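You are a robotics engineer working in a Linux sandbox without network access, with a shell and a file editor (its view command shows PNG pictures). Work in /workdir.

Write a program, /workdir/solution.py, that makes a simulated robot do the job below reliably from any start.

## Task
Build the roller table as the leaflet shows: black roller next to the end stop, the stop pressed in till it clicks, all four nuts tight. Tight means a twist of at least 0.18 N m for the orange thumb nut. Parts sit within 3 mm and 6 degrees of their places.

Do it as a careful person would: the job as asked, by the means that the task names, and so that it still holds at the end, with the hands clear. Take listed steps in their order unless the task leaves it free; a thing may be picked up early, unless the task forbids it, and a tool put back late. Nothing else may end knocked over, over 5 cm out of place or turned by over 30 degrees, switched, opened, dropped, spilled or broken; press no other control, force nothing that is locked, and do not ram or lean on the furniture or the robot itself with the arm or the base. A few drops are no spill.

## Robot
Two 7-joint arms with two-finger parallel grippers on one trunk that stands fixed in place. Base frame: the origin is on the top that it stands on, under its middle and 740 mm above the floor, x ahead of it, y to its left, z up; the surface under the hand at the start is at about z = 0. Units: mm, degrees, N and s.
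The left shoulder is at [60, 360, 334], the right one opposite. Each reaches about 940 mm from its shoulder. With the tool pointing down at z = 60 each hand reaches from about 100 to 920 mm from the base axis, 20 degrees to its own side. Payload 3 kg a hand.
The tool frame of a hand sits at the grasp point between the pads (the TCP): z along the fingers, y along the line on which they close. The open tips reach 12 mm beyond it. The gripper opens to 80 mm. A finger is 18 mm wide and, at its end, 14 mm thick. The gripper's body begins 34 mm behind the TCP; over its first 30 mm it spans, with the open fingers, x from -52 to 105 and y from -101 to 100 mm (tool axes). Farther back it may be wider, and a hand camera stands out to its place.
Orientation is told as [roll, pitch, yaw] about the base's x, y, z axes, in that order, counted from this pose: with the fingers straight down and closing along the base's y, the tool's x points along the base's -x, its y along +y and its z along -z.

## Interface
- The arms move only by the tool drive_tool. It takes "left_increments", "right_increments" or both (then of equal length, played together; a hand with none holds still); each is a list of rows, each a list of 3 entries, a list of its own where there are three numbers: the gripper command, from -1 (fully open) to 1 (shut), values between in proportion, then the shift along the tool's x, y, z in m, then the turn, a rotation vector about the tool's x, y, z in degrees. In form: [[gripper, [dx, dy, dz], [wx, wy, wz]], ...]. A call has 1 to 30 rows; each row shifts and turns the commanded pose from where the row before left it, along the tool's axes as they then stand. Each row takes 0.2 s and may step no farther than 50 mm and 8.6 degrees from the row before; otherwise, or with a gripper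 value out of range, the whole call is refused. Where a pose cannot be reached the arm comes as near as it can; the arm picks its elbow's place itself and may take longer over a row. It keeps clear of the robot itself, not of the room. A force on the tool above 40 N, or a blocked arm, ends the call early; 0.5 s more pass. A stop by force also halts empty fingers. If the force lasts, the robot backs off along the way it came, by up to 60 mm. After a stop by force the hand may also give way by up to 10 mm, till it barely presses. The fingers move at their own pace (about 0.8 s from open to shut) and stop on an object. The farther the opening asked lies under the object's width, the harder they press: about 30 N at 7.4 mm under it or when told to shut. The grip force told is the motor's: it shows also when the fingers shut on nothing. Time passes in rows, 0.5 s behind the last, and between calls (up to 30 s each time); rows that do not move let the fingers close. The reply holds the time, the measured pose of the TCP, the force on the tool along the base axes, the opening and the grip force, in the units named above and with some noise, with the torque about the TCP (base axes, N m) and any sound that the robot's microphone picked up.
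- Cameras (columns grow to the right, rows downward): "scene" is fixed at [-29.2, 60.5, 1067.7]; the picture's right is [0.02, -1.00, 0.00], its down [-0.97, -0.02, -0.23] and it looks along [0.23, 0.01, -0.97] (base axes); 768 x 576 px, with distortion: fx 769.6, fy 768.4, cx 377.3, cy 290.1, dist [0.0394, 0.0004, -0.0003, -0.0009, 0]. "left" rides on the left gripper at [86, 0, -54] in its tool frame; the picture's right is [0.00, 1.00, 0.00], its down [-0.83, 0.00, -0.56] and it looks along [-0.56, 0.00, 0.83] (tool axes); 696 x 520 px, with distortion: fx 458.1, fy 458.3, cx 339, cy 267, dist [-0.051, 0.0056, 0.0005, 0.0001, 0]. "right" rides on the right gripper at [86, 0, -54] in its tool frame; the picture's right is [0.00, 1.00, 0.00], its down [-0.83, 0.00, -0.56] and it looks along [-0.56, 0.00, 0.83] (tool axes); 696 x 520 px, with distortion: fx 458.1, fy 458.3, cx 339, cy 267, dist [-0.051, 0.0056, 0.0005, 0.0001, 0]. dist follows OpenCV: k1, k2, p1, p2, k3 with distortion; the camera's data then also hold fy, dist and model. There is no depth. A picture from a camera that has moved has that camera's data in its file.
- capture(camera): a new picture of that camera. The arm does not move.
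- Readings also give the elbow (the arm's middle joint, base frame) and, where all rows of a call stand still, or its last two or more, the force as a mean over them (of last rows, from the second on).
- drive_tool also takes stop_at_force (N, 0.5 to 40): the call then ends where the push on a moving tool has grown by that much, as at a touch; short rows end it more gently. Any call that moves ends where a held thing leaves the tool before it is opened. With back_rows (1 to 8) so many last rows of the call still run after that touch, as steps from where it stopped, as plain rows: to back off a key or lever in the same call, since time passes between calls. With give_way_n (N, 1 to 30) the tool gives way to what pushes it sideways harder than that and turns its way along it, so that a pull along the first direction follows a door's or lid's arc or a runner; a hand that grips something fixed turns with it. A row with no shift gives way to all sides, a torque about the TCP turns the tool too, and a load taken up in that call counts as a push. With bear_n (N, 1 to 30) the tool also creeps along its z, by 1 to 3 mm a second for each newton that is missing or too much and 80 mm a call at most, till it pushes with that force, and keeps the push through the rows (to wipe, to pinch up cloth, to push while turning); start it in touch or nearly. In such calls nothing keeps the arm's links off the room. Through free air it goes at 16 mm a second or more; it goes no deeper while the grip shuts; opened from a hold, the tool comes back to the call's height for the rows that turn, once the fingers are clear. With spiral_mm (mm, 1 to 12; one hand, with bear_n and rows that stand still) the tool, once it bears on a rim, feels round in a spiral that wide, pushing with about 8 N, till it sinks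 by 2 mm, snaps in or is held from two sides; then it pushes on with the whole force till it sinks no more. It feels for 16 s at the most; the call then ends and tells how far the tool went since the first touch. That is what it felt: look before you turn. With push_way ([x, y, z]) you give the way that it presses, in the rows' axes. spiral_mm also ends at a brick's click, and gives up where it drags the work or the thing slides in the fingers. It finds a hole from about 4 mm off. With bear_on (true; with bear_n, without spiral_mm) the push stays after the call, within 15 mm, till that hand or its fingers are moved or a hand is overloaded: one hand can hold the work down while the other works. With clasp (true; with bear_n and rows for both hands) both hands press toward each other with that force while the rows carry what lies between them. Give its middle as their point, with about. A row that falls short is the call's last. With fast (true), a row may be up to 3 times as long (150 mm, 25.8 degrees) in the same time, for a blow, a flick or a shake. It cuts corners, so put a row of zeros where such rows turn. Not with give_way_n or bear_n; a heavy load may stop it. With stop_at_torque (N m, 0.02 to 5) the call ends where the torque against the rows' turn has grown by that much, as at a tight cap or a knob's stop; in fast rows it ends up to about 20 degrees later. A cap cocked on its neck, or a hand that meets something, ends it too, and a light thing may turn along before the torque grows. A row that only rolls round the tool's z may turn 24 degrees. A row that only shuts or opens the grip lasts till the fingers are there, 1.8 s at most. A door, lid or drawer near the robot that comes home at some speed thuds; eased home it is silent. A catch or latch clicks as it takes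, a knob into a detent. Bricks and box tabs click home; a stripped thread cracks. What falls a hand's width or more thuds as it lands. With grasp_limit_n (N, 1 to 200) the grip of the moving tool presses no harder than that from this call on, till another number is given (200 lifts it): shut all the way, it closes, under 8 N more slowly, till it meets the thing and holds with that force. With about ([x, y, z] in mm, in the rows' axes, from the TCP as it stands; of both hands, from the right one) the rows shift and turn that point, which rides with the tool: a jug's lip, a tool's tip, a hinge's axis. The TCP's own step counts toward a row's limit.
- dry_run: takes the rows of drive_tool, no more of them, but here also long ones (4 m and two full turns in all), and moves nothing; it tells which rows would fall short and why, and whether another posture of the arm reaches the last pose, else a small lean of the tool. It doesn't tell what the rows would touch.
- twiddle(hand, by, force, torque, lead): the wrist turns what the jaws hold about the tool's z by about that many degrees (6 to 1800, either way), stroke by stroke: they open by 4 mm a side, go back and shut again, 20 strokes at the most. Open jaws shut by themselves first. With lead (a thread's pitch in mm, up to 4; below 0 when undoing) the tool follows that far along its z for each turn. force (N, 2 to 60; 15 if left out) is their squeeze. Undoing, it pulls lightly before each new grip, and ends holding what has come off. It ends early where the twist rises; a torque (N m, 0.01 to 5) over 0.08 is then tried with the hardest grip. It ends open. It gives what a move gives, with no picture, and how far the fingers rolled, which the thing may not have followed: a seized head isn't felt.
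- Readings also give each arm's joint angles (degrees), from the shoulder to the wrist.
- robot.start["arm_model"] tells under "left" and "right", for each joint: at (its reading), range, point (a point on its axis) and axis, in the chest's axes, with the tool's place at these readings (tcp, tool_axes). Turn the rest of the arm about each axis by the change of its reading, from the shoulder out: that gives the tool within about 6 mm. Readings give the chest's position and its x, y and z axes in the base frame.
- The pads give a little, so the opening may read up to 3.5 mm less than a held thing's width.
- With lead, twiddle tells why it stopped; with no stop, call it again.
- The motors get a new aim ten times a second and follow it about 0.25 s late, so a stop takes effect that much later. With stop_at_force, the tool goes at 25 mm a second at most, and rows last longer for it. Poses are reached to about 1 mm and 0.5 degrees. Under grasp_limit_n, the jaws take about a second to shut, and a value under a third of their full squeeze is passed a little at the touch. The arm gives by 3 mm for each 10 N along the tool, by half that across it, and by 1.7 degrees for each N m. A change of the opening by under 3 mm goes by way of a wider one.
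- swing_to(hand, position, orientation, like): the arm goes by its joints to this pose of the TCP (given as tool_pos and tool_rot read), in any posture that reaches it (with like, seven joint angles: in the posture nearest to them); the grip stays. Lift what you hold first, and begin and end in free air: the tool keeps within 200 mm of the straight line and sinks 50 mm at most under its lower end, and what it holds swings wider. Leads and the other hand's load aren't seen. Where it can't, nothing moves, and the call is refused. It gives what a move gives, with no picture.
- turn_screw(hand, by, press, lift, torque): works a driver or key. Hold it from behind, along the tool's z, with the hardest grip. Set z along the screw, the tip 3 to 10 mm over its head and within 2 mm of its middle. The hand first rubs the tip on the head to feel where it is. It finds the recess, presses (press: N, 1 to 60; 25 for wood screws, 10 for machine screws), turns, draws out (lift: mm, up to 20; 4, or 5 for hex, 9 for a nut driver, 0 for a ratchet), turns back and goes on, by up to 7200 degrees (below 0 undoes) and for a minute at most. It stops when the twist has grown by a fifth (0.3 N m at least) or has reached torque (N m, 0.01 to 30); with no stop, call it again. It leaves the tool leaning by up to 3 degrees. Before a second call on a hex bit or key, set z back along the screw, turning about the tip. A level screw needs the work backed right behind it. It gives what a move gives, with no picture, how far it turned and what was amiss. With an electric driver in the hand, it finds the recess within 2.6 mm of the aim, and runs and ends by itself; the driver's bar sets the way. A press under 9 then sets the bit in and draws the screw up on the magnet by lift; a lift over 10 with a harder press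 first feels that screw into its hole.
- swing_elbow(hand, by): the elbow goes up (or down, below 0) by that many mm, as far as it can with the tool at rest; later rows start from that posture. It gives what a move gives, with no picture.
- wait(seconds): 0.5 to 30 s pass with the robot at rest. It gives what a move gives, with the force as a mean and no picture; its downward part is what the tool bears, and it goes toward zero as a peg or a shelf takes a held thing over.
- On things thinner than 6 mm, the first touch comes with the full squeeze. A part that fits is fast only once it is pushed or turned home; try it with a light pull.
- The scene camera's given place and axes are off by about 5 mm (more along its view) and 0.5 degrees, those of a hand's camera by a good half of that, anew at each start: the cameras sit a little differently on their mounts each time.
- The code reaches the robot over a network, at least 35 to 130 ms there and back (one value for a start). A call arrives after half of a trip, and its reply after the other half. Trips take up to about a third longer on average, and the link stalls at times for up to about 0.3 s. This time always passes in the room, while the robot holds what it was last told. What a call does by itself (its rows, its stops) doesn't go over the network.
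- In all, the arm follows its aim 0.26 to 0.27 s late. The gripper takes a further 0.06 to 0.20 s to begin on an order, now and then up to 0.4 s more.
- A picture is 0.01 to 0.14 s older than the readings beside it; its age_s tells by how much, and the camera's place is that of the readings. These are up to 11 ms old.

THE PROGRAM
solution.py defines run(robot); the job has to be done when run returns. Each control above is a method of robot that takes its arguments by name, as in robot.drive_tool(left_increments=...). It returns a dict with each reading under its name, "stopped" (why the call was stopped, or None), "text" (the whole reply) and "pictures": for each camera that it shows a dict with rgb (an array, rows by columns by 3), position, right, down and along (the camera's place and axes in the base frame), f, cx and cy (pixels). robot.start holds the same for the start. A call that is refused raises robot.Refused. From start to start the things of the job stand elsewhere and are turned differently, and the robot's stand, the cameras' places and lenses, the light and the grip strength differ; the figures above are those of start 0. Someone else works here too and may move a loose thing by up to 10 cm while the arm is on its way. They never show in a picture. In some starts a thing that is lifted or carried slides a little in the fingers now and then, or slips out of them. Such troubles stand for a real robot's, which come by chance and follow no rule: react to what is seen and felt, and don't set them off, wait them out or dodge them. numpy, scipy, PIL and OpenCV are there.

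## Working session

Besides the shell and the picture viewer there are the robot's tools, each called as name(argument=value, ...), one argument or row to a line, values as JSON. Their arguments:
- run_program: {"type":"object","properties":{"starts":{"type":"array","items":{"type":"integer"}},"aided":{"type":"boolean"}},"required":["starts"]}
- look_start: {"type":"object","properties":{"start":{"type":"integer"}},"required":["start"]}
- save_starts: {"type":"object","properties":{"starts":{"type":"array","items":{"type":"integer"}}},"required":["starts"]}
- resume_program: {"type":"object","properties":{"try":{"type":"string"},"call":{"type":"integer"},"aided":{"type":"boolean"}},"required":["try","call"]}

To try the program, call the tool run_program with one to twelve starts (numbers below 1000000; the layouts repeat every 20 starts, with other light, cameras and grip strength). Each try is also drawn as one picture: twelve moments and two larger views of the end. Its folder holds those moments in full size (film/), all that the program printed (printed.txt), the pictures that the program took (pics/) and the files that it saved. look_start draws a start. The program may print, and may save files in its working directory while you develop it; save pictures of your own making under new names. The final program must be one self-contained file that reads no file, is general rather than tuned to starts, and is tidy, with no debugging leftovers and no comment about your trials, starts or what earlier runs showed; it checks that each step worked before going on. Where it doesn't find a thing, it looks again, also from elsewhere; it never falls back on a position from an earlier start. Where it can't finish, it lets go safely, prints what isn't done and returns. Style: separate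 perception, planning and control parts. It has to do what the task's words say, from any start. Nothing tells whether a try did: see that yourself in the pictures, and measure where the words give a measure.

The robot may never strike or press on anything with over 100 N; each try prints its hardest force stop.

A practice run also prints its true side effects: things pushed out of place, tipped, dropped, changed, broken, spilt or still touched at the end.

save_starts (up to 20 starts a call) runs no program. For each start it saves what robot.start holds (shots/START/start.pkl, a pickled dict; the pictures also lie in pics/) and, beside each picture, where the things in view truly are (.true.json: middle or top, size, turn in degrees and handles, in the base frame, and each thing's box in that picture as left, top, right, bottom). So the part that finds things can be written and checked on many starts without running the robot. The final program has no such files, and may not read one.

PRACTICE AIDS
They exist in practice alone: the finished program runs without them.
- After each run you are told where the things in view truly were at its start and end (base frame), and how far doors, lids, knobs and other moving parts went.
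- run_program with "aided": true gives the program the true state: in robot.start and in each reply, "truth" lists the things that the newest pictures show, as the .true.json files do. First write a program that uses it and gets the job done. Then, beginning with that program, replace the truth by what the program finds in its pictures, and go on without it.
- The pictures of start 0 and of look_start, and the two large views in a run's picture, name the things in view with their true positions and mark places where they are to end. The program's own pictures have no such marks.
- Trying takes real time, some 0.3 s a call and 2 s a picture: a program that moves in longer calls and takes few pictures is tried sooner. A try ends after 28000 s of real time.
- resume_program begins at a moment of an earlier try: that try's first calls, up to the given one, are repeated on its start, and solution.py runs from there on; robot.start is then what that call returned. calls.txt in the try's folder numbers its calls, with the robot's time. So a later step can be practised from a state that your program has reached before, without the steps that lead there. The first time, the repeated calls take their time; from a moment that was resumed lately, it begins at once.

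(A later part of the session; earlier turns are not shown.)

```bash
cd /workdir && ls && wc -l src/*.py && cat mkdev.sh && cat dev_tail.py && cat sub.py
```

```text
cal.pkl
camu.py
dev_tail.py
dv.py
e1.py
e2.py
e3.py
ef.py
exp_fine.py
exp_head.py
geo.py
head.py
kin.py
lg.sh
mk.sh
mkdev.sh
mont.py
nuts.py
pics
pr.sh
rect.py
runs
shots
sm.py
sm2.py
solution.py
src
src_014
start0
sub.py
t1.py
t2.py
t3.py
t4.py
t5.py
tplan.py
x1.py
   85 src/p1_base.py
  223 src/p2_shapes.py
  486 src/p3_see.py
  291 src/p4_plan.py
  133 src/p5_control.py
  396 src/p6_job.py
 1614 total
#!/bin/bash
cat src/p*.py dev_tail.py $1 > solution.py; python -m pyflakes solution.py 2>/dev/null | head; python -c "import solution"


# ---- development log (not part of the final program)
import pickle as _pk, time as _tm
np.set_printoptions(precision=2, suppress=True, linewidth=200)
_N = [0]; _META = []; _B = []; _print = print
def print(*a):
    with open("log.txt", "a") as f: _print(*a, file=f)
    import sys
    if sys._getframe(1).f_code.co_name in ("build", "run", "finish", "report"): _print(*a)
def _r(a, n=1): return np.round(np.asarray(a, float), n).tolist()
class _Spy:
    def __init__(s, robot): s._r = robot; s.start = robot.start; s.Refused = robot.Refused
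    def __getattr__(s, name):
        f = getattr(s._r, name)
        def g(**kw):
            _N[0] += 1
            try: l = f(**kw)
            except s.Refused as e: print(f'#{_N[0]} {name} REFUSED', e); raise
            if name == 'capture': s.truth = l.get('truth'); return l
            if name == 'dry_run': print(f'#{_N[0]} dry', l['text'][:200]); return l
            h = kw.get('hand') or ('left' if 'left_increments' in kw else 'right' if 'right_increments' in kw else s.h); s.h = h
            extra = [x for x in l['text'].split('\n') if not x.startswith(('left_', 'right_', 'chest', 'clock', 'head pan', 'left joints', 'right joints', 'stops so far', 'stopped in')) and 'joints allow' not in x]
            opt = {k: v for k, v in kw.items() if not k.endswith('increments') and k not in ('hand', 'position', 'orientation', 'like', 'push_way', 'seconds')}
            print(f"#{_N[0]} {l['clock']} {name[:5]} {h[0]}{len(kw.get(h + '_increments', []))}", opt or '', l[h + '_tool_pos'], l[h + '_tool_rot'], 'F', l[h + '_ft_force'], 'T', l[h + '_ft_torque'][2],
                  'gap', l[h + '_finger_gap'], 'q', _r(np.array(l[h + '_joint angles'])[[2, 3, 6]], 0), (l['stopped'] or '').replace('stopped in ', '').replace(' hand', '').replace('the force on the tool changed by as much as was asked', 'touch').split(';')[0][:90], extra or '')
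            return l
        return g
_look = Arm.look
def _look2(self):
    v = _look(self); sc = _B[0].scene
    _META.append(dict(n=_N[0], side=self.side, tool=v.tool, gap=self.gap, mount=self.camera.mount, grey=self.camera.grey, truth=getattr(self.link.robot, 'truth', None),
                      load=self.load and (self.load.shape.name, self.load.place), things=[(t.shape.name, t.place) for t in sc.things()], built=len(sc.built)))
    _pk.dump(_META, open('meta.pkl', 'wb')); print(f'#{_N[0]} look'); return v
Arm.look = _look2
_fit = fit
def fit(shape, guess, views, spread, others=()):
    import sys
    r = _fit(shape, guess, views, spread, others); who = sys._getframe(1).f_code.co_name
    if who in ('track_frame', 'refit', 'check_seat'): print('   fit', who, shape.name, _r(change_between(guess, r.place), 2), round(r.support, 2), r.count)
    return r
_fih = find_in_hand
def find_in_hand(view, load):
    p = _fih(view, load); r = _fit(load.shape, view.tool @ p, [view], (.1, .1, .1, 0, .1, 0))
    print('   fit find_in_hand', load.shape.name, _r(change_between(load.place, p), 2), round(r.score, 2), r.count); return p
def _wrap(cls, name, after=None):
    f = getattr(cls, name)
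    def g(self, *a, **k):
        if after is None: print('==', name, *[x.shape.name for x in a if isinstance(x, Seat)])
        r = f(self, *a, **k)
        if after: after(self, r, *a)
        return r
    setattr(cls, name, g)
for _n in ('build_in', 'recover', 'relay', 'tighten', 'insert', 'put_down', 'press_in'): _wrap(Builder, _n)
def _scene(b, *a): print('   scene', *[t.shape.name[:3] + ':%d,%d,%d/%d' % (*np.rint(t.middle), round(yaw_of(t.place))) for t in b.scene.things()[3:] if t not in b.scene.built], [_r(change_between(CAMERA_MOUNT, a.camera.mount), 2) for a in b.arms.values()])
_wrap(Builder, 'survey', _scene); _wrap(Builder, 'search', _scene)
_wrap(Builder, 'first_workable', lambda b, t, ts, *a: print('   plan', t and (ts.index(t), t.side, round(float(t.cost), 1), _r(t.part.middle, 0), _r(t.grip[:3, 3]), _r(Rotation.from_matrix(t.grip[:3, :3] @ DOWN).as_euler('xyz', degrees=True), 0), _r(t.seat[:3, 3], 0), round(np.degrees(np.arccos(min(1, t.seat[2, 2]))))), len(ts)))
_wrap(Builder, 'height_over', lambda b, r, *a: print('   height', round(r, 2)))
_wrap(Builder, 'straddle', lambda b, r, *a: print('   straddle', r[0].side, r[2]))
_init = Builder.__init__
def _init2(self, robot): _init(self, _Spy(robot)); _B.append(self)
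Builder.__init__ = _init2
def sub(path,*pairs):
    s=open(path).read()
    for a,b in pairs:
        assert s.count(a)==1,(path,a,s.count(a))
        s=s.replace(a,b)
    open(path,'w').write(s)
def between(path,a,b,new):
    s=open(path).read(); i=s.index(a); j=s.index(b,i) if b else len(s)
    open(path,'w').write(s[:i]+new+s[j:])
```

```bash
cd /workdir && cat src/p1_base.py src/p2_shapes.py
```

```text
"""Builds the roller table: end stop, black roller, five silver rollers, two rails, four nuts.

The file has five parts: geometry, the things' shapes, perception, planning and control,
followed by the job itself.  Lengths are in mm and angles in degrees; a pose is a 4 x 4 matrix.
"""
import itertools
import re
from dataclasses import dataclass

import cv2
import numpy as np
from scipy import ndimage
from scipy.optimize import least_squares
from scipy.spatial.transform import Rotation

# ======================================================================================
# Geometry
# ======================================================================================

X, Y, Z = np.eye(3)
inv = np.linalg.inv
norm = np.linalg.norm


def turn(axis, degrees):
    return cv2.Rodrigues(np.radians(degrees) * np.asarray(axis, float))[0]


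def pose(position=(0, 0, 0), rotation=None):
    result = np.eye(4)
    result[:3, 3] = position
    if rotation is not None:
        result[:3, :3] = rotation
    return result


def at(x, y, z, yaw=0.0):
    return pose((x, y, z), turn(Z, yaw))


def spin(axis, degrees):
    return pose(rotation=turn(axis, degrees))


def apply(place, points):
    return np.asarray(points) @ place[:3, :3].T + place[:3, 3]


def nudged(place, change):
    """The pose shifted along and turned about its own axes by six numbers."""
    return place @ pose(change[:3], turn(change[3:], 1))


def change_between(a, b):
    """The six numbers that nudge pose a to pose b."""
    step = inv(a) @ b
    return np.r_[step[:3, 3], Rotation.from_matrix(step[:3, :3]).as_rotvec(degrees=True)]


def raised(place, height):
    return pose(height * Z) @ place


def yaw_of(place):
    return np.degrees(np.arctan2(place[1, 0], place[0, 0]))


def unit(vectors):
    return vectors / np.maximum(norm(vectors, axis=-1, keepdims=True), 1e-9)


def sights_blocked(eye, points, blocks, grow):
    """Tells for each point whether the way from the eye to it passes through a block."""
    way = points - eye
    way = np.where(np.abs(way) < 1e-9, 1e-9, way)[:, None]
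    a, b = (blocks[:, 0] - grow - eye) / way, (blocks[:, 1] + grow - eye) / way
    enter, leave = np.minimum(a, b).max(2), np.maximum(a, b).min(2)
    return ((enter < leave) & (enter < 1) & (leave > 0)).any(1)


def gaps_to(points, blocks):
    """Each point's distance from the nearest block."""
    outside = np.maximum(blocks[:, 0] - points[:, None], points[:, None] - blocks[:, 1])
    return (norm(np.maximum(outside, 0), axis=2) + np.minimum(outside.max(2), 0)).min(1)


# ======================================================================================
# Shapes.  Each thing has x along its length and z up; the fingers close along its y.
# ======================================================================================

class Shape:
    """A thing's edges, round sides and bulk, in its own axes."""

    def __init__(self, name, paint=None, rest=0.0, width=0.0):
        self.name, self.paint = name, paint
        self.rest = rest                    # height of the origin over what the thing lies on
        self.width = width                  # between the fingers
        self.edges = np.zeros((0, 4, 3))    # point, tangent and the normals of both faces
        self.soft = np.zeros(0, bool)       # a soft edge shows only against what lies behind it
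        self.blocks = np.zeros((0, 2, 3))   # lowest and highest corner
        self.drums = []                     # axis number, from, to, radius, middle
        self.skin = np.zeros((0, 2, 3))     # point and normal where the paint shows
        self.lean = np.eye(4)               # takes points into the axes of the blocks

    def add_edge(self, points, tangents, one_face, other_face, soft=False):
        rows = np.stack(np.broadcast_arrays(points, tangents, one_face, other_face), axis=1)
        self.edges, self.soft = np.concatenate([self.edges, rows]), np.r_[self.soft, [soft] * len(rows)]

    def line(self, a, b, one_face, other_face=None, step=4.0, soft=False):
        a, b = np.array(a, float), np.array(b, float)
        count = max(2, int(norm(b - a) / step))
        points = a + np.outer((np.arange(count) + 1) / (count + 1), b - a)
        self.add_edge(points, unit(b - a), one_face, one_face if other_face is None else other_face, soft)

    def ring(self, middle, cap, radius, count, slopes=(0, 0), soft=False):
        """A circle round the axis cap, between two faces whose normals slope away from that axis."""
        first = np.roll(cap, 1)
        angles = 2 * np.pi * (np.arange(count) + 0.5) / count
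        out = np.outer(np.cos(angles), first) + np.outer(np.sin(angles), np.cross(cap, first))
        faces = [np.cos(slope) * cap + np.sin(slope) * out for slope in np.radians(slopes)]
        self.add_edge(middle + radius * out, np.cross(cap, out), *faces, soft)

    def bevel(self, middle, cap, radius, width, count):
        """The bevelled end of a round thing."""
        self.ring(middle, cap, radius - width, count, (0, 45), soft=True)
        self.ring(middle - width * cap, cap, radius, count, (45, 90), soft=True)

    def block(self, low, high):
        self.blocks = np.concatenate([self.blocks, [np.sort([low, high], axis=0)]])

    def drum(self, axis, start, end, radius, middle=(0, 0, 0)):
        self.drums.append((axis, start, end, radius, np.array(middle, float)))

    def painted(self, points, normals):
        rows = np.stack(np.broadcast_arrays(np.array(points, float), normals), axis=1)
        self.skin = np.concatenate([self.skin, rows])

    def cuboid(self, half, step, bevel=0.5):
        half, axes = np.array(half, float), np.eye(3)
        self.block(bevel - half, half - bevel)
        for i, s, t in itertools.product(range(3), (-1, 1), (-1, 1)):
            a, b = s * axes[i - 1], t * axes[i - 2]
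            for face, middle in ((a, (a + b) * half - bevel * b), (b, (a + b) * half - bevel * a)):
                self.line(middle - half * axes[i], middle + half * axes[i], face, unit(a + b),
                          min(step, half[i] / 3), soft=True)
            self.painted([a * half + 0.4 * b * half + k * half * axes[i] for k in (-0.5, 0, 0.5)], a)

    def outline(self, eye):
        """Points and tangents of all edges and round sides that show from the eye."""
        points, tangents, one_face, other_face = self.edges.transpose(1, 0, 2)
        sight = unit(eye - points)
        least, most = np.sort([(sight * one_face).sum(1), (sight * other_face).sum(1)], axis=0)
        shown = np.where(self.soft, (least < 0) & (most > 0), most > 0.1)
        points, tangents = [points[shown]], [tangents[shown]]
        for axis, start, end, radius, middle in self.drums:
            along = np.eye(3)[axis]
            away = (eye - middle) * (1 - along)
            share = radius / max(norm(away), 1e-6)
            if share < 0.6:
                steps = np.linspace(start, end, max(3, int((end - start) / 2.5)) + 2)[1:-1]
                for side in (-1, 1):
                    out = share * unit(away) + side * np.sqrt(1 - share ** 2) * np.cross(along, unit(away))
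                    points.append(middle + radius * out + np.outer(steps, along))
                    tangents.append(np.tile(along, (len(steps), 1)))
        points, tangents = np.vstack(points), np.vstack(tangents)
        shown = ~self.hides(eye, points, -0.35)
        return points[shown], tangents[shown]

    def hides(self, eye, points, grow):
        """Tells for each point whether this thing, grown all round, covers it from the eye."""
        hidden = np.zeros(len(points), bool)
        if len(self.blocks):
            hidden |= sights_blocked(apply(self.lean, eye), apply(self.lean, points), self.blocks, grow)
        way = points - eye
        for axis, start, end, radius, middle in self.drums:
            across = 1 - np.eye(3)[axis]
            offset, flat = (eye - middle) * across, way * across
            square = np.maximum((flat ** 2).sum(1), 1e-9)
            nearest = -(flat @ offset) / square
            half = np.sqrt(np.maximum(nearest ** 2 - (offset @ offset - (radius + grow) ** 2) / square, 0))
            ends = (np.array([[start - grow], [end + grow]]) - eye[axis]) / (way[:, axis] + 1e-9)
            enter, leave = np.maximum(nearest - half, ends.min(0)), np.minimum(nearest + half, ends.max(0))
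            hidden |= (enter < leave) & (enter < 1) & (leave > 0)
        return hidden

    def gaps(self, points):
        """Each point's distance from the thing."""
        gaps = gaps_to(apply(self.lean, points), self.blocks) if len(self.blocks) else np.full(len(points), np.inf)
        for axis, start, end, radius, middle in self.drums:
            beside = norm((points - middle) * (1 - np.eye(3)[axis]), axis=1) - radius
            beyond = np.maximum(start - points[:, axis], points[:, axis] - end)
            outside = np.hypot(np.maximum(beside, 0), np.maximum(beyond, 0))
            gaps = np.minimum(gaps, outside + np.minimum(np.maximum(beside, beyond), 0))
        return gaps


SLOTS = (100, 60, 20, -20, -60, -100)       # along the frame, the first next to the end stop
STUD_X, STUD_Y, STUD_TOP = 80, 44, 71
WALL_TOP, RAIL_TOP, SOCKET_X = 50, 62, 142
BOARD_TOP, CRADLE_TOP = 8, 16


def frame_shape():
    shape = Shape("frame", "green")
    shape.block((-131.5, -62.5, 0), (158.5, 62.5, 14))
    shape.block((SOCKET_X - 10.4, -27.4, 0), (SOCKET_X + 10.4, 27.4, 43))
    shape.line((-131.5, -34, 14), (-131.5, 34, 14), Z, -X)
    slots = np.sort(SLOTS)
    for s in (-1, 1):
        shape.block((-126, s * 44.6, 0), (157, s * 54, WALL_TOP))
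        shape.block((-126, s * 35, 0), (157, s * 54, 37.3))
        shape.line((-126, s * 54, WALL_TOP), (157, s * 54, WALL_TOP), Z, s * Y, 6)
        shape.line((-126, s * 54, 14), (157, s * 54, 14), s * Y, step=9)
        shape.line((-126, s * 35, 14), (125, s * 35, 14), -s * Y, step=9)
        shape.line((-131.5, s * 62.5, 3), (158.5, s * 62.5, 3), s * Y, step=12)
        for a, b in zip(np.r_[-126, slots + 6.2], np.r_[slots - 6.2, 157]):
            shape.block((a, s * 35, 0), (b, s * 54, WALL_TOP))
            shape.line((a, s * 35, WALL_TOP), (b, s * 35, WALL_TOP), Z, -s * Y)
        for x in slots:
            shape.line((x - 4, s * 44.6, WALL_TOP), (x + 4, s * 44.6, WALL_TOP), Z, -s * Y)
            for k in (-1, 1):
                shape.line((x + k * 6.2, s * 35, WALL_TOP), (x + k * 6.2, s * 44.6, WALL_TOP), Z, step=3)
                shape.line((x + k * 4.4, s * 35, 48.2), (x + k * 4.4, s * 44.6, 48.2), unit(Z - k * X), step=3)
                shape.line((x + k * 4.4, s * 35, 37.3), (x + k * 4.4, s * 35, 48.2), -s * Y, step=3)
        for k, x in ((-1, -126), (1, 157)):
            shape.line((x, s * 35, WALL_TOP), (x, s * 54, WALL_TOP), Z, k * X, 2.5)
            shape.line((x, s * 54, 14), (x, s * 54, WALL_TOP), s * Y, k * X)
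            shape.line((x, s * 35, 14), (x, s * 35, WALL_TOP), -s * Y, k * X, 6)
            shape.drum(2, WALL_TOP, STUD_TOP - 1, 3, (k * STUD_X, s * STUD_Y, 0))
        shape.line((SOCKET_X + s * 10.4, -27.4, 44), (SOCKET_X + s * 10.4, 27.4, 44), Z, s * X)
        shape.line((SOCKET_X - 8, s * 27.4, 44), (SOCKET_X + 8, s * 27.4, 44), Z, s * Y)
        shape.painted([(SOCKET_X + s * 9, y, 44) for y in (-20, -10, 0, 10, 20)], Z)
    return shape


def roller_shape(paint):
    shape = Shape(paint + " roller", paint, rest=13.3, width=25)
    shape.drum(0, -31.8, 31.8, 12.5)
    for s in (-1, 1):
        shape.drum(0, *sorted((s * 33, s * 42.3)), 4)
        shape.bevel(s * 33 * X, s * X, 12.5, 1.2, 48)
        shape.bevel(s * 43.35 * X, s * X, 4, 1.05, 28)
        shape.ring(s * 33.2 * X, s * X, 9.05, 32)
    for out in (turn(X, angle) @ Z for angle in range(0, 360, 30)):
        shape.painted([12.5 * out + x * X for x in (-24, -12, 0, 12, 24)], out)
    return shape


def stop_shape():
    shape = Shape("end stop", "pink", rest=25, width=12)
    shape.cuboid((23, 6, 25), 3)
    return shape


def rail_shape():
    shape = Shape("rail", "purple", rest=6, width=18)
    shape.cuboid((120, 9, 6), 5)
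    for x, z in itertools.product((-STUD_X, STUD_X), (-1, 1)):
        shape.ring(x * X + 6 * z * Z, z * Z, 3.9, 20)
    return shape


def nut_shape():
    shape = Shape("nut", "orange", rest=10, width=25.5)
    shape.drum(2, -5, 5, 12.8)
    shape.ring(5 * Z, Z, 12.8, 48, (0, 90))
    shape.ring(-5 * Z, -Z, 12.8, 48, (0, 90))
    shape.ring(5 * Z, Z, 3.4, 20)
    for out in (turn(Z, angle) @ X for angle in range(0, 360, 30)):
        shape.painted([9 * out + 5 * Z], Z)
        shape.painted([12.6 * out], out)
    return shape


def leaflet_shape():
    """An A3 sheet that leans back on its stand; the origin is under the middle of its foot."""
    shape = Shape("leaflet")
    sheet = pose(4 * Z, turn(X, 60))
    shape.lean = inv(sheet)
    shape.block((-210, 0, -160), (210, 297, 0))
    for x, low, high in ((-210, 0, 297), (210, 0, 297), (106, 47, 85), (196, 47, 85),
                         *((100.7 * column, 8, 270) for column in range(-2, 3))):
        shape.line(*apply(sheet, [(x, low, 0), (x, high, 0)]), sheet[:3, 2], step=6)
    for y, left, right in ((0, -210, 210), (139, -201, 201), (47, 106, 196), (85, 106, 196)):
        shape.line(*apply(sheet, [(left, y, 0), (right, y, 0)]), sheet[:3, 2], step=6)
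    return shape


def post_shape(radius):
    """The foot of an arm, or the stand between the arms."""
    shape = Shape("post")
    shape.drum(2, 0, 420, radius)
    shape.drum(2, 0, 40, 80)
    return shape


FRAME, STOP, RAIL, NUT = frame_shape(), stop_shape(), rail_shape(), nut_shape()
BLACK, SILVER = roller_shape("black"), roller_shape("silver")
LEAFLET, FOOT, STAND = leaflet_shape(), post_shape(75), post_shape(28)

ROLLERS = BLACK, SILVER

# The leaflet's steps: each part with its pose in the frame's axes.
STEPS = [(STOP, at(SOCKET_X, 0, 55, 90)),
         *((SILVER if i else BLACK, at(x, 0, 41.3, 90)) for i, x in enumerate(SLOTS)),
         *((RAIL, at(0, y, WALL_TOP + RAIL.rest)) for y in (STUD_Y, -STUD_Y)),
         *((NUT, at(x, y, RAIL_TOP + NUT.rest)) for y in (STUD_Y, -STUD_Y) for x in (STUD_X, -STUD_X))]
THREAD = 5.6    # a nut stands this much over its seat when its thread begins to take
```

```bash
cd /workdir && cat src/p3_see.py
```

```text
# ======================================================================================
# Perception
# ======================================================================================

CAMERA_TILT = 34.2
CAMERA_MOUNT = pose((86, 0, -54), turn(Y, -CAMERA_TILT) @ turn(Z, 90))

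# Each paint under white light: hue, leeway of the hue, least and greatest saturation.  Hue and
# saturation are the angle and length of (log red/green, log blue/green).
PAINTS = {
    "green": (-108, 24, 0.35, 9),
    "pink": (14, 25, 0.45, 9),
    "purple": (65, 25, 0.27, 9),
    "orange": (-56, 22, 0.58, 9),
    "wood": (-58, 28, 0.17, 0.8),
    "silver": (0, 180, 0, 0.24),
    "black": (0, 180, 0, 0.5),
}
BRIGHT, DARK = 130, 58      # every picture is scaled to the first; black paint stays under the second


@dataclass(eq=False)
class Thing:
    shape: Shape
    place: np.ndarray

    @property
    def middle(self):
        return self.place[:3, 3]


@dataclass(eq=False)
class Seat:
    """A part's place in the frame, and how far the work on it has come."""
    shape: Shape
    place: np.ndarray       # in the frame's axes
    part: Thing = None
    fast: bool = False      # lying home, clicked in or tight
    mishaps: int = 0
    hand: tuple = None      # the side, and the tool's pose in the frame's axes, that put the part in


@dataclass
class Fit:
    place: np.ndarray
    support: float      # share of the edge points that should show and do
    count: int          # edge points that should show
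    score: float        # how closely and how clearly they show
    firmness: np.ndarray  # turns a change of the pose into the misfit that it would cause


class Camera:
    """What is known of one hand camera: how it sits on the tool, and what grey looks like to it."""

    def __init__(self):
        self.mount = CAMERA_MOUNT
        self.grey = None


class View:
    """One picture with the pose of the tool that took it."""

    def __init__(self, picture, camera, tool, gap):
        self.camera, self.tool = camera, tool
        self.focal = np.array([picture["f"], picture.get("fy", picture["f"])])
        self.centre = np.array([picture["cx"], picture["cy"]])
        self.lens = np.array(picture.get("dist", np.zeros(5)), float)
        image = cv2.GaussianBlur(np.asarray(picture["rgb"], np.float32), (0, 0), 0.7)
        if camera.grey is None:
            camera.grey = np.median(image[::4, ::4].reshape(-1, 3), axis=0)
        image /= np.float32(camera.grey)
        self.image = image * np.float32(BRIGHT / np.percentile(image[::4, ::4].mean(2), 70))
        self.size = np.array(image.shape[1::-1])
        self.fingers = np.array([np.sort([np.array(low) * (1, s, 1), np.array(high) * (1, s, 1)], axis=0)
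                                 for s in (-1, 1) for low, high in (
                                     ((-10, gap / 2, -14), (10, gap / 2 + 15, 12.5)),
                                     ((-12, gap / 2 + 7, -60), (12, gap / 2 + 32, -3)))])

    @property
    def place(self):
        return self.tool @ self.camera.mount

    def project(self, points):
        seen = apply(inv(self.place), points)
        x, y = (seen[:, :2] / np.maximum(seen[:, 2:], 1)).T
        k1, k2, p1, p2, k3 = self.lens
        r = np.minimum(x * x + y * y, 2)
        gain = 1 + r * (k1 + r * (k2 + r * k3))
        bent = np.c_[x * gain + 2 * p1 * x * y + p2 * (r + 2 * x * x),
                     y * gain + 2 * p2 * x * y + p1 * (r + 2 * y * y)]
        return bent * self.focal + self.centre

    def ground(self, pixels, height):
        """Where the sights through these pixels meet the level plane at that height."""
        flat = (np.array(pixels, float).reshape(-1, 1, 2) - self.centre) / self.focal
        flat = cv2.undistortPoints(flat, np.eye(3), self.lens).reshape(-1, 2)
        ways = np.c_[flat, np.ones(len(flat))] @ self.place[:3, :3].T
        eye = self.place[:3, 3]
        return eye + ways * ((height - eye[2]) / np.minimum(ways[:, 2:], -0.05))

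    def shows(self, points, others=()):
        """Tells for each point whether it is in the picture and not behind a finger or a thing."""
        pixels, eye = self.project(points), self.place[:3, 3]
        shown = (pixels > 5).all(1) & (pixels < self.size - 6).all(1)
        shown &= (points - eye) @ self.place[:3, 2] > 20
        shown &= ~sights_blocked(self.camera.mount[:3, 3], apply(inv(self.tool), points), self.fingers, 1.0)
        for thing in others:
            back = inv(thing.place)
            shown[shown] &= ~thing.shape.hides(apply(back, eye), apply(back, points[shown]), 1.0)
        return shown

    def colours(self, pixels):
        pixels = np.float32(pixels)
        return cv2.remap(self.image, pixels[..., 0], pixels[..., 1], cv2.INTER_CUBIC,
                         borderMode=cv2.BORDER_REPLICATE)


def has_paint(colours, paint, vivid=1.0):
    red, green, blue = np.moveaxis(np.log(np.maximum(colours, 0) + 3), -1, 0)
    hue, leeway, least, most = PAINTS[paint]
    chroma = (red - green + 1j * (blue - green)) * np.exp(-1j * np.radians(hue))
    good = (np.abs(np.angle(chroma, deg=True)) <= leeway) & (least * vivid <= abs(chroma)) & (abs(chroma) < most)
    if paint == "black":
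        return good & (colours.mean(-1) < DARK)
    return good & (colours.max(-1) > (DARK if paint == "silver" else 20))


def paint_share(thing, view, others=()):
    """The share of the thing's visible skin that has its paint; None if too little shows."""
    points = apply(thing.place, thing.shape.skin[:, 0])
    normals = thing.shape.skin[:, 1] @ thing.place[:3, :3].T
    shown = ((unit(view.place[:3, 3] - points) * normals).sum(1) > 0.4) & view.shows(points, others)
    if shown.sum() < 3:
        return None
    return has_paint(view.colours(view.project(points[shown])[None]), thing.shape.paint).mean()


class EdgeScan:
    """The picture's edges across the outline that a thing would have at a guessed pose."""

    def __init__(self, shape, place, view, others, spread, extra):
        points, tangents = shape.outline(apply(inv(place), view.place[:3, 3]))
        shown = view.shows(apply(place, points), others)
        points, tangents = points[shown], tangents[shown]
        pixels = view.project(apply(place, points))
        along = view.project(apply(place, points + 0.1 * tangents)) - pixels
        long_enough = norm(along, axis=1) > 0.02
        self.points, self.pixels, along = points[long_enough], pixels[long_enough], unit(along[long_enough])
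        self.view, self.place, self.across = view, place, np.c_[-along[:, 1], along[:, 0]]
        self.slopes = np.stack([self.moved(nudged(place, 0.01 * d)) / 0.01 for d in np.eye(6)], axis=1)
        reach = min(60, np.ceil((np.abs(self.slopes) @ spread).max(initial=0) + extra))
        self.offsets = np.arange(-reach - 1, reach + 1.1, 0.5)
        self.peaks = self.fine = np.zeros((0, len(self.offsets)))
        if len(self.points):
            line = self.pixels[:, None] + self.offsets[:, None] * self.across[:, None]
            profile = sum(view.colours(line + k * along[:, None]) for k in (-2, 0, 2)) / 3
            steep = norm(np.gradient(profile, axis=1), axis=2) * 2
            steep *= np.sqrt(120 / (np.abs(profile).mean(2) + 20))
            before, after = np.roll(steep, 1, axis=1), np.roll(steep, -1, axis=1)
            peak = (steep >= before) & (steep > after)
            peak[:, :2] = peak[:, -2:] = False
            self.peaks = np.where(peak, steep ** 2 / (steep ** 2 + 5.0 ** 2), 0)
            self.fine = self.offsets + 0.25 * (before - after) / np.minimum(before - 2 * steep + after, -1e-6)
            self.steep = np.where(peak, steep, 0)

    def moved(self, place):
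        """How far each outline point moves across its edge if the thing is at that pose."""
        return ((self.view.project(apply(place, self.points)) - self.pixels) * self.across).sum(1)

    def votes(self, changes, blur):
        """How much edge lies under the outline after each of these changes of pose."""
        if not len(self.points):
            return np.zeros(len(changes))
        steps = np.arange(-int(2 * blur), int(2 * blur) + 1)
        near = ndimage.grey_dilation(self.peaks, structure=-(steps[None] / (2.0 * blur)) ** 2)
        near = np.maximum(near, 0)
        near[:, [0, -1]] = 0
        column = np.rint(2 * (changes @ self.slopes.T - self.offsets[0])).astype(int)
        return near[np.arange(len(near)), np.clip(column, 0, near.shape[1] - 1)].sum(1)

    def matches(self, width):
        """Offset and weight of the edge that best belongs to each outline point."""
        if not len(self.points):
            return np.zeros(0), np.zeros(0)
        rows = np.arange(len(self.points))
        best = (np.sqrt(self.steep) * np.exp(-0.5 * (self.offsets / width) ** 2)).argmax(1)
        offsets = self.fine[rows, best]
        return offsets, self.peaks[rows, best] / (1 + (offsets / (0.5 * width)) ** 2)


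def coarse_fit(shape, guess, views, spread, others=(), least=8):
    """The pose on a grid round the guess whose outline meets the most edges, and their share."""
    scans = [EdgeScan(shape, guess, view, others, spread, 3) for view in views]
    slopes = np.vstack([scan.slopes for scan in scans])
    if len(slopes) < least:
        return guess, 0.0
    travel = np.percentile(np.abs(slopes), 85, axis=0) * spread
    blur = 1.5
    while np.prod(2 * np.rint(travel / blur) + 1) > 3000:
        blur *= 1.2
    grids = [np.linspace(-s, s, 2 * int(n) + 1) if n else [0] for s, n in zip(spread, np.rint(travel / blur))]
    changes = np.array(list(itertools.product(*grids)))
    share = sum(scan.votes(changes, blur) for scan in scans) / len(slopes)
    best = np.argmax(share - 0.02 * ((changes / np.maximum(spread, 1e-6)) ** 2).sum(1))
    return nudged(guess, changes[best]), share[best]


def fit(shape, guess, views, spread, others=()):
    """Lays the shape's outline on the pictures' edges.

    spread tells how far the thing may be from the guess, along and about its own axes.
    """
    spread = np.array(spread, float)
    place, _ = coarse_fit(shape, guess, views, spread, others)
    trust = np.diag(0.6 / np.maximum(spread, 1e-4))
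    for width in (2.5, 1.8, 1.3, 1.3):
        scans = [EdgeScan(shape, place, view, others, 0 * spread, 2 * width) for view in views]
        offsets, weights = np.hstack([scan.matches(width) for scan in scans])
        root = np.sqrt(weights)
        rows = np.vstack([np.vstack([scan.slopes for scan in scans]) * root[:, None], trust])
        wanted = np.r_[offsets * root, trust @ change_between(place, guess)]
        place = nudged(place, np.linalg.lstsq(rows, wanted, rcond=None)[0])
    count = max(len(weights), 1)
    return Fit(place, np.sum(weights > 0.25) / count, count, weights.sum() / count, np.linalg.cholesky(rows.T @ rows).T)


def best_fit(shape, guesses, views, spread, others=(), least=20):
    """The best fit from several guesses, of which at least so many edge points must show."""
    spread = np.array(spread, float)
    rough = sorted((coarse_fit(shape, guess, views, spread, others, least) for guess in guesses),
                   key=lambda result: -result[1])
    return max((fit(shape, place, views, spread / 2, others) for place, _ in rough[:3]),
               key=lambda result: result.score * (result.count >= least))


def calibrate(camera, views, frame):
    """Works out how the camera sits on the tool from several views of the frame.

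    Returns the frame's pose, or None if the views do not agree on it.
    """
    for spread in ((8, 8, 6, 0.6, 0.6, 1.5), (1.5, 1.5, 1.5, 0.3, 0.3, 0.4)):
        fits = [(view, fit(FRAME, frame, [view], spread)) for view in views]
        seen = [(view.tool, inv(view.place) @ f.place, f.firmness) for view, f in fits if f.support > 0.55]
        if len(seen) < 3:
            return None

        def unpack(values):
            return nudged(CAMERA_MOUNT, values[:6]), at(values[6], values[7], 0, values[8])

        def misfit(values):
            mount, place = unpack(values)
            return np.concatenate([firmness @ change_between(tool @ mount @ relative, place)
                                   for tool, relative, firmness in seen] + [values[:6] / (8, 8, 8, 1, 1, 1)])

        camera.mount, frame = unpack(least_squares(misfit, np.r_[np.zeros(6), frame[:2, 3], yaw_of(frame)]).x)
    return frame if fit(FRAME, frame, views, (0.3, 0.3, 0, 0, 0, 0.1)).support > 0.6 else None


def blobs(view, paint, height, least, most):
    """Patches of a paint with an area between least and most, as points on a level plane."""
    pixel_area = ((view.place[2, 3] - height) / view.focal[0]) ** 2
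    patches = []
    for vivid in (1.0, 1.5):
        mask = cv2.morphologyEx(np.uint8(has_paint(view.image, paint, vivid)), cv2.MORPH_OPEN, np.ones((3, 3)))
        count, labels, stats, _ = cv2.connectedComponentsWithStats(mask)
        patches += [view.ground(np.argwhere(labels == label)[::3, ::-1], height) for label in range(1, count)
                    if least < stats[label, cv2.CC_STAT_AREA] * pixel_area < most]
    return patches


def ground_edges(view, height, yaw, cell=2.0):
    """Edge strength across and along the direction yaw, on a grid over a level plane."""
    middle = view.ground([view.centre], height)[0]
    steps = np.arange(-1, 1, cell / (0.85 * norm(view.place[:3, 3] - middle))) * 0.85 * norm(view.place[:3, 3] - middle)
    grid = apply(at(*middle, yaw), np.stack(np.meshgrid(steps, steps, [0]), axis=-1)[:, :, 0])
    pixels = view.project(grid.reshape(-1, 3)).reshape(*grid.shape[:2], 2)
    flat = view.colours(pixels) * (pixels > 0).all(2, keepdims=True) * (pixels < view.size).all(2, keepdims=True)
    inside = ndimage.minimum_filter(flat.sum(2) > 0, 3)
    across, along = (norm(slope, axis=2) * inside for slope in np.gradient(flat, axis=(0, 1)))
    return grid, [np.maximum(a - b, 0) / (a + 6) for a, b in ((across, along), (along, across))]


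def strongest(scores, grid, yaw, apart):
    """The local peaks of a score over a ground grid, as (score, pose)."""
    peaks = np.argwhere((scores == ndimage.maximum_filter(scores, apart)) & (scores > 0.2))
    return [(scores[i, j], at(*grid[i, j, :2], 0, yaw)) for i, j in peaks]


def distinct(seeds, apart, most):
    """The best-scoring poses that lie well apart."""
    kept = []
    for _, place in sorted(seeds, key=lambda seed: -seed[0]):
        if len(kept) < most and all(norm(place[:3, 3] - other[:3, 3]) > apart for other in kept):
            kept.append(place)
    return kept


def roller_seeds(view):
    """Places where two edges run side by side, a roller's width apart, between two ends."""
    seeds = []
    for yaw in range(0, 180, 9):
        grid, (across, along) = ground_edges(view, 19, yaw)
        sides = ndimage.uniform_filter1d(ndimage.maximum_filter1d(across, 3, axis=0), 29, axis=1)
        ends = ndimage.uniform_filter1d(ndimage.maximum_filter1d(along, 3, axis=1), 11, axis=0)
        sides = np.minimum(np.roll(sides, 7, axis=0), np.roll(sides, -7, axis=0))
        ends = np.minimum(np.roll(ends, 17, axis=1), np.roll(ends, -17, axis=1))
        seeds += strongest(np.sqrt(np.maximum(sides * ends, 0)), grid, yaw, 9)
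    return distinct(seeds, 14, 40)


def level_under(view, shape, place, others):
    """The height of what a thing lies on: a board if there is wood round it, else the table."""
    length = np.abs(shape.edges[:, 0, 0]).max()
    ring = np.array([(x * length, y * (shape.width / 2 + 7), 0) for x in np.linspace(-0.8, 0.8, 7) for y in (-1, 1)])
    ring = apply(at(*place[:2, 3], BOARD_TOP, yaw_of(place)), ring)
    ring = ring[view.shows(ring, [*others, Thing(shape, place)])]
    on_board = len(ring) and has_paint(view.colours(view.project(ring)[None]), "wood").mean() > 0.3
    return BOARD_TOP if on_board else 0


def confirmed(shape, result, view, others):
    """The thing, if the fit's edges and the paint inside them bear it out."""
    thing = Thing(shape, result.place)
    share = paint_share(thing, view, others)
    return thing if result.count >= 25 and result.support > 0.55 and share is not None and share > 0.5 else None


def find_parts(view, shape, others):
    """All loose parts of one shape that the view shows, apart from the known other things."""
    if shape in ROLLERS:
        seeds = [[place] for place in roller_seeds(view)]
    else:
        seeds = []
        for points in blobs(view, shape.paint, BOARD_TOP + 1.3 * shape.rest, 150, 2500 if shape is NUT else 12000):
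            centre, sides, yaw = cv2.minAreaRect(np.float32(points[:, :2]))
            yaws = {RAIL: [yaw + 90 * (sides[0] < sides[1])], STOP: range(0, 180, 15), NUT: [0]}[shape]
            seeds.append([at(*centre, 0, yaw) for yaw in yaws])
    found = []
    for guesses in seeds:
        middle = raised(guesses[0], BOARD_TOP + shape.rest)
        known = [*others, *found]
        if not view.shows(middle[None, :3, 3], known)[0] or clearance(middle[None, :3, 3], known) < 8:
            continue
        height = level_under(view, shape, middle, known) + shape.rest
        spread = (8, 8, 0, 0, 0, {NUT: 0, RAIL: 2}.get(shape, 8))
        thing = confirmed(shape, best_fit(shape, [raised(g, height) for g in guesses], [view], spread, known),
                          view, known)
        if thing and clearance(thing.middle[None], known) > 8:
            found.append(thing)
    return found


def find_frame(view, others=()):
    """The frame's pose, searched for round every green patch that could be its socket."""
    fits = [best_fit(FRAME, [at(*points.mean(0)[:2], 0, yaw) @ pose(-SOCKET_X * X) for yaw in range(0, 360, 6)],
                     [view], (12, 14, 0, 0, 0, 3), others, least=150)
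            for points in blobs(view, "green", 36, 300, 6000)]
    fits = [fit(FRAME, f.place, [view], (3, 3, 5, 0, 0, 0.5), others) for f in fits if f.count > 100]
    best = max(fits, key=lambda f: f.support * f.count, default=None)
    return at(*best.place[:2, 3], 0, yaw_of(best.place)) if best and best.support > 0.5 else None


def find_leaflet(views, others):
    """The leaflet, searched for along the longest straight edges on the table."""
    seeds = []
    for view, yaw in itertools.product(views, range(-135, -44, 3)):
        grid, (across, _) = ground_edges(view, 4, yaw, 3.0)
        seeds += strongest(ndimage.uniform_filter1d(ndimage.maximum_filter1d(across, 2, axis=0), 70, axis=1),
                           grid, yaw, (7, 70))
    seeds = [seed for seed in seeds if clearance(raised(seed[1], 10)[None, :3, 3], others) > 30]
    guesses = [place @ pose(slide * X) for place in distinct(seeds, 50, 14) for slide in range(-180, 181, 60)]
    result = best_fit(LEAFLET, guesses, views, (32, 8, 0, 0, 0, 3), others, least=90) if guesses else None
    return Thing(LEAFLET, result.place) if result and result.count > 90 and result.support > 0.5 else None


def clearance(points, things):
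    """The least distance of any of the points from any of the things."""
    return min((thing.shape.gaps(apply(inv(thing.place), points)).min() for thing in things), default=np.inf)


def find_in_hand(view, load):
    """The held part's pose in the tool's axes; the farther it seems to have slid, the plainer that must be."""
    shape, guess = load.shape, view.tool @ load.place
    pitch = 0.6 if shape is RAIL else 2.2
    spread = np.array((1.6, 0.6, 1.2, 0, pitch, 0.3))
    starts = [nudged(guess, (x, 0, z, 0, 2 * pitch * k, 0))
              for x in (0, -3, 3) for z in (0, 2, -2, -4, -6) for k in (0, -1, 1, -2, 2)]
    rough = sorted((coarse_fit(shape, start, [view], spread) for start in starts), key=lambda result: -result[1])
    fits = [fit(shape, place, [view], spread / 2) for place, _ in rough[:10]]
    fits += [fit(shape, guess, [view], spread), fit(shape, guess, [view], spread * (1, 1, 0, 0, 0, 1))]
    best = max(fits, key=lambda f: f.score - 0.03 * norm(change_between(guess, f.place) * (0.5, 0, 1, 0, 1 / pitch, 0)))
    return inv(view.tool) @ best.place if best.support > 0.4 else load.place


class Scene:
    """What stands where, as last seen."""

    def __init__(self, shoulders):
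        self.posts = [Thing(STAND, np.eye(4)), *(Thing(FOOT, at(x, y, 0)) for x, y, _ in shoulders)]
        self.frame = self.leaflet = None
        self.seats = [Seat(shape, place) for shape, place in STEPS]
        self.loose = []
        self.spots = []     # places that picked-up parts have left free

    @property
    def built(self):
        return [seat.part for seat in self.seats if seat.part]

    def next_seat(self):
        return next((seat for seat in self.seats if not (seat.part and seat.fast)), None)

    def things(self, without=None):
        everything = (*self.posts, self.frame, self.leaflet, *self.built, *self.loose)
        return [thing for thing in everything if thing and thing is not without]

    def parts(self, shape):
        return [part for part in self.loose if part.shape is shape]

    def add_parts(self, view):
        for shape in (RAIL, STOP, NUT, BLACK, SILVER):
            self.loose += find_parts(view, shape, self.things())

    def take_stock(self, view):
        """Brings everything up to date that a view from above shows."""
        if not self.track_frame(view):
            place = find_frame(view)
            if place is not None:
                self.move_frame(place)
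        seat = self.next_seat()
        if view.shows(apply(self.frame.place @ seat.place, seat.shape.edges[:, 0]), self.posts).all():
            self.check_seat(seat, view)
        self.loose = [part for part in self.loose
                      if not view.shows(apply(part.place, part.shape.edges[:, 0]), self.posts).all()]
        self.add_parts(view)

    def move_frame(self, place):
        shift = place @ inv(self.frame.place)
        for thing in (self.frame, *self.built):
            thing.place = shift @ thing.place

    def track_frame(self, view, *in_front):
        """Follows the frame where it has moved a little; tells whether it was found."""
        for spread in ((2.5, 2.5, 0, 0, 0, 0.8), (8, 8, 0, 0, 0, 3)):
            result = fit(FRAME, self.frame.place, [view], spread, [*self.built, *in_front])
            if result.count > 30 and result.support > 0.55:
                self.move_frame(result.place)
                return True
        return False

    def refit(self, part, view):
        """Measures a loose part from close by; forgets it, and tells so, if it is not there."""
        shape, others = part.shape, self.things(part)
        other_level = BOARD_TOP * np.sign(BOARD_TOP / 2 + shape.rest - part.middle[2])
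        for place in (part.place, raised(part.place, other_level)):
            result = fit(shape, place, [view], (6, 6, 0, 0, 0, {NUT: 0, RAIL: 2}.get(shape, 7)), others)
            if confirmed(shape, result, view, others):
                part.place = result.place
                return True
        self.loose.remove(part)
        return False

    def take_away(self, part):
        """Notes that a part was picked up, and what could lie in its place."""
        self.loose.remove(part)
        if part.shape is RAIL:
            self.spots += [Thing(NUT, part.place @ at(x, 0, NUT.rest - RAIL.rest)) for x in (-80, -40, 0, 40, 80)]
        elif part.shape in ROLLERS:
            self.spots.append(Thing(SILVER, part.place))

    def free_spots(self, part):
        """Free places in which a part would lie still, the nearest first."""
        spots = [spot.place for spot in self.spots
                 if spot.shape is part.shape and clearance(spot.middle[None], self.things()) > 40]
        return sorted(spots, key=lambda spot: norm(spot[:3, 3] - part.middle))

    def check_seat(self, seat, view):
        """Notes, and tells, whether the view shows a part in the seat."""
        seat.part = None
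        others = [self.frame, *self.built]
        for height in (THREAD, 0) if seat.shape is NUT else (0,):
            place = raised(self.frame.place @ seat.place, height)
            result = fit(seat.shape, place, [view], (2.5, 2.5, 0, 0, 0, 0), others)
            if confirmed(seat.shape, result, view, others) and norm(change_between(place, result.place)) < 3:
                seat.part = Thing(seat.shape, place)
        return seat.part is not None
```

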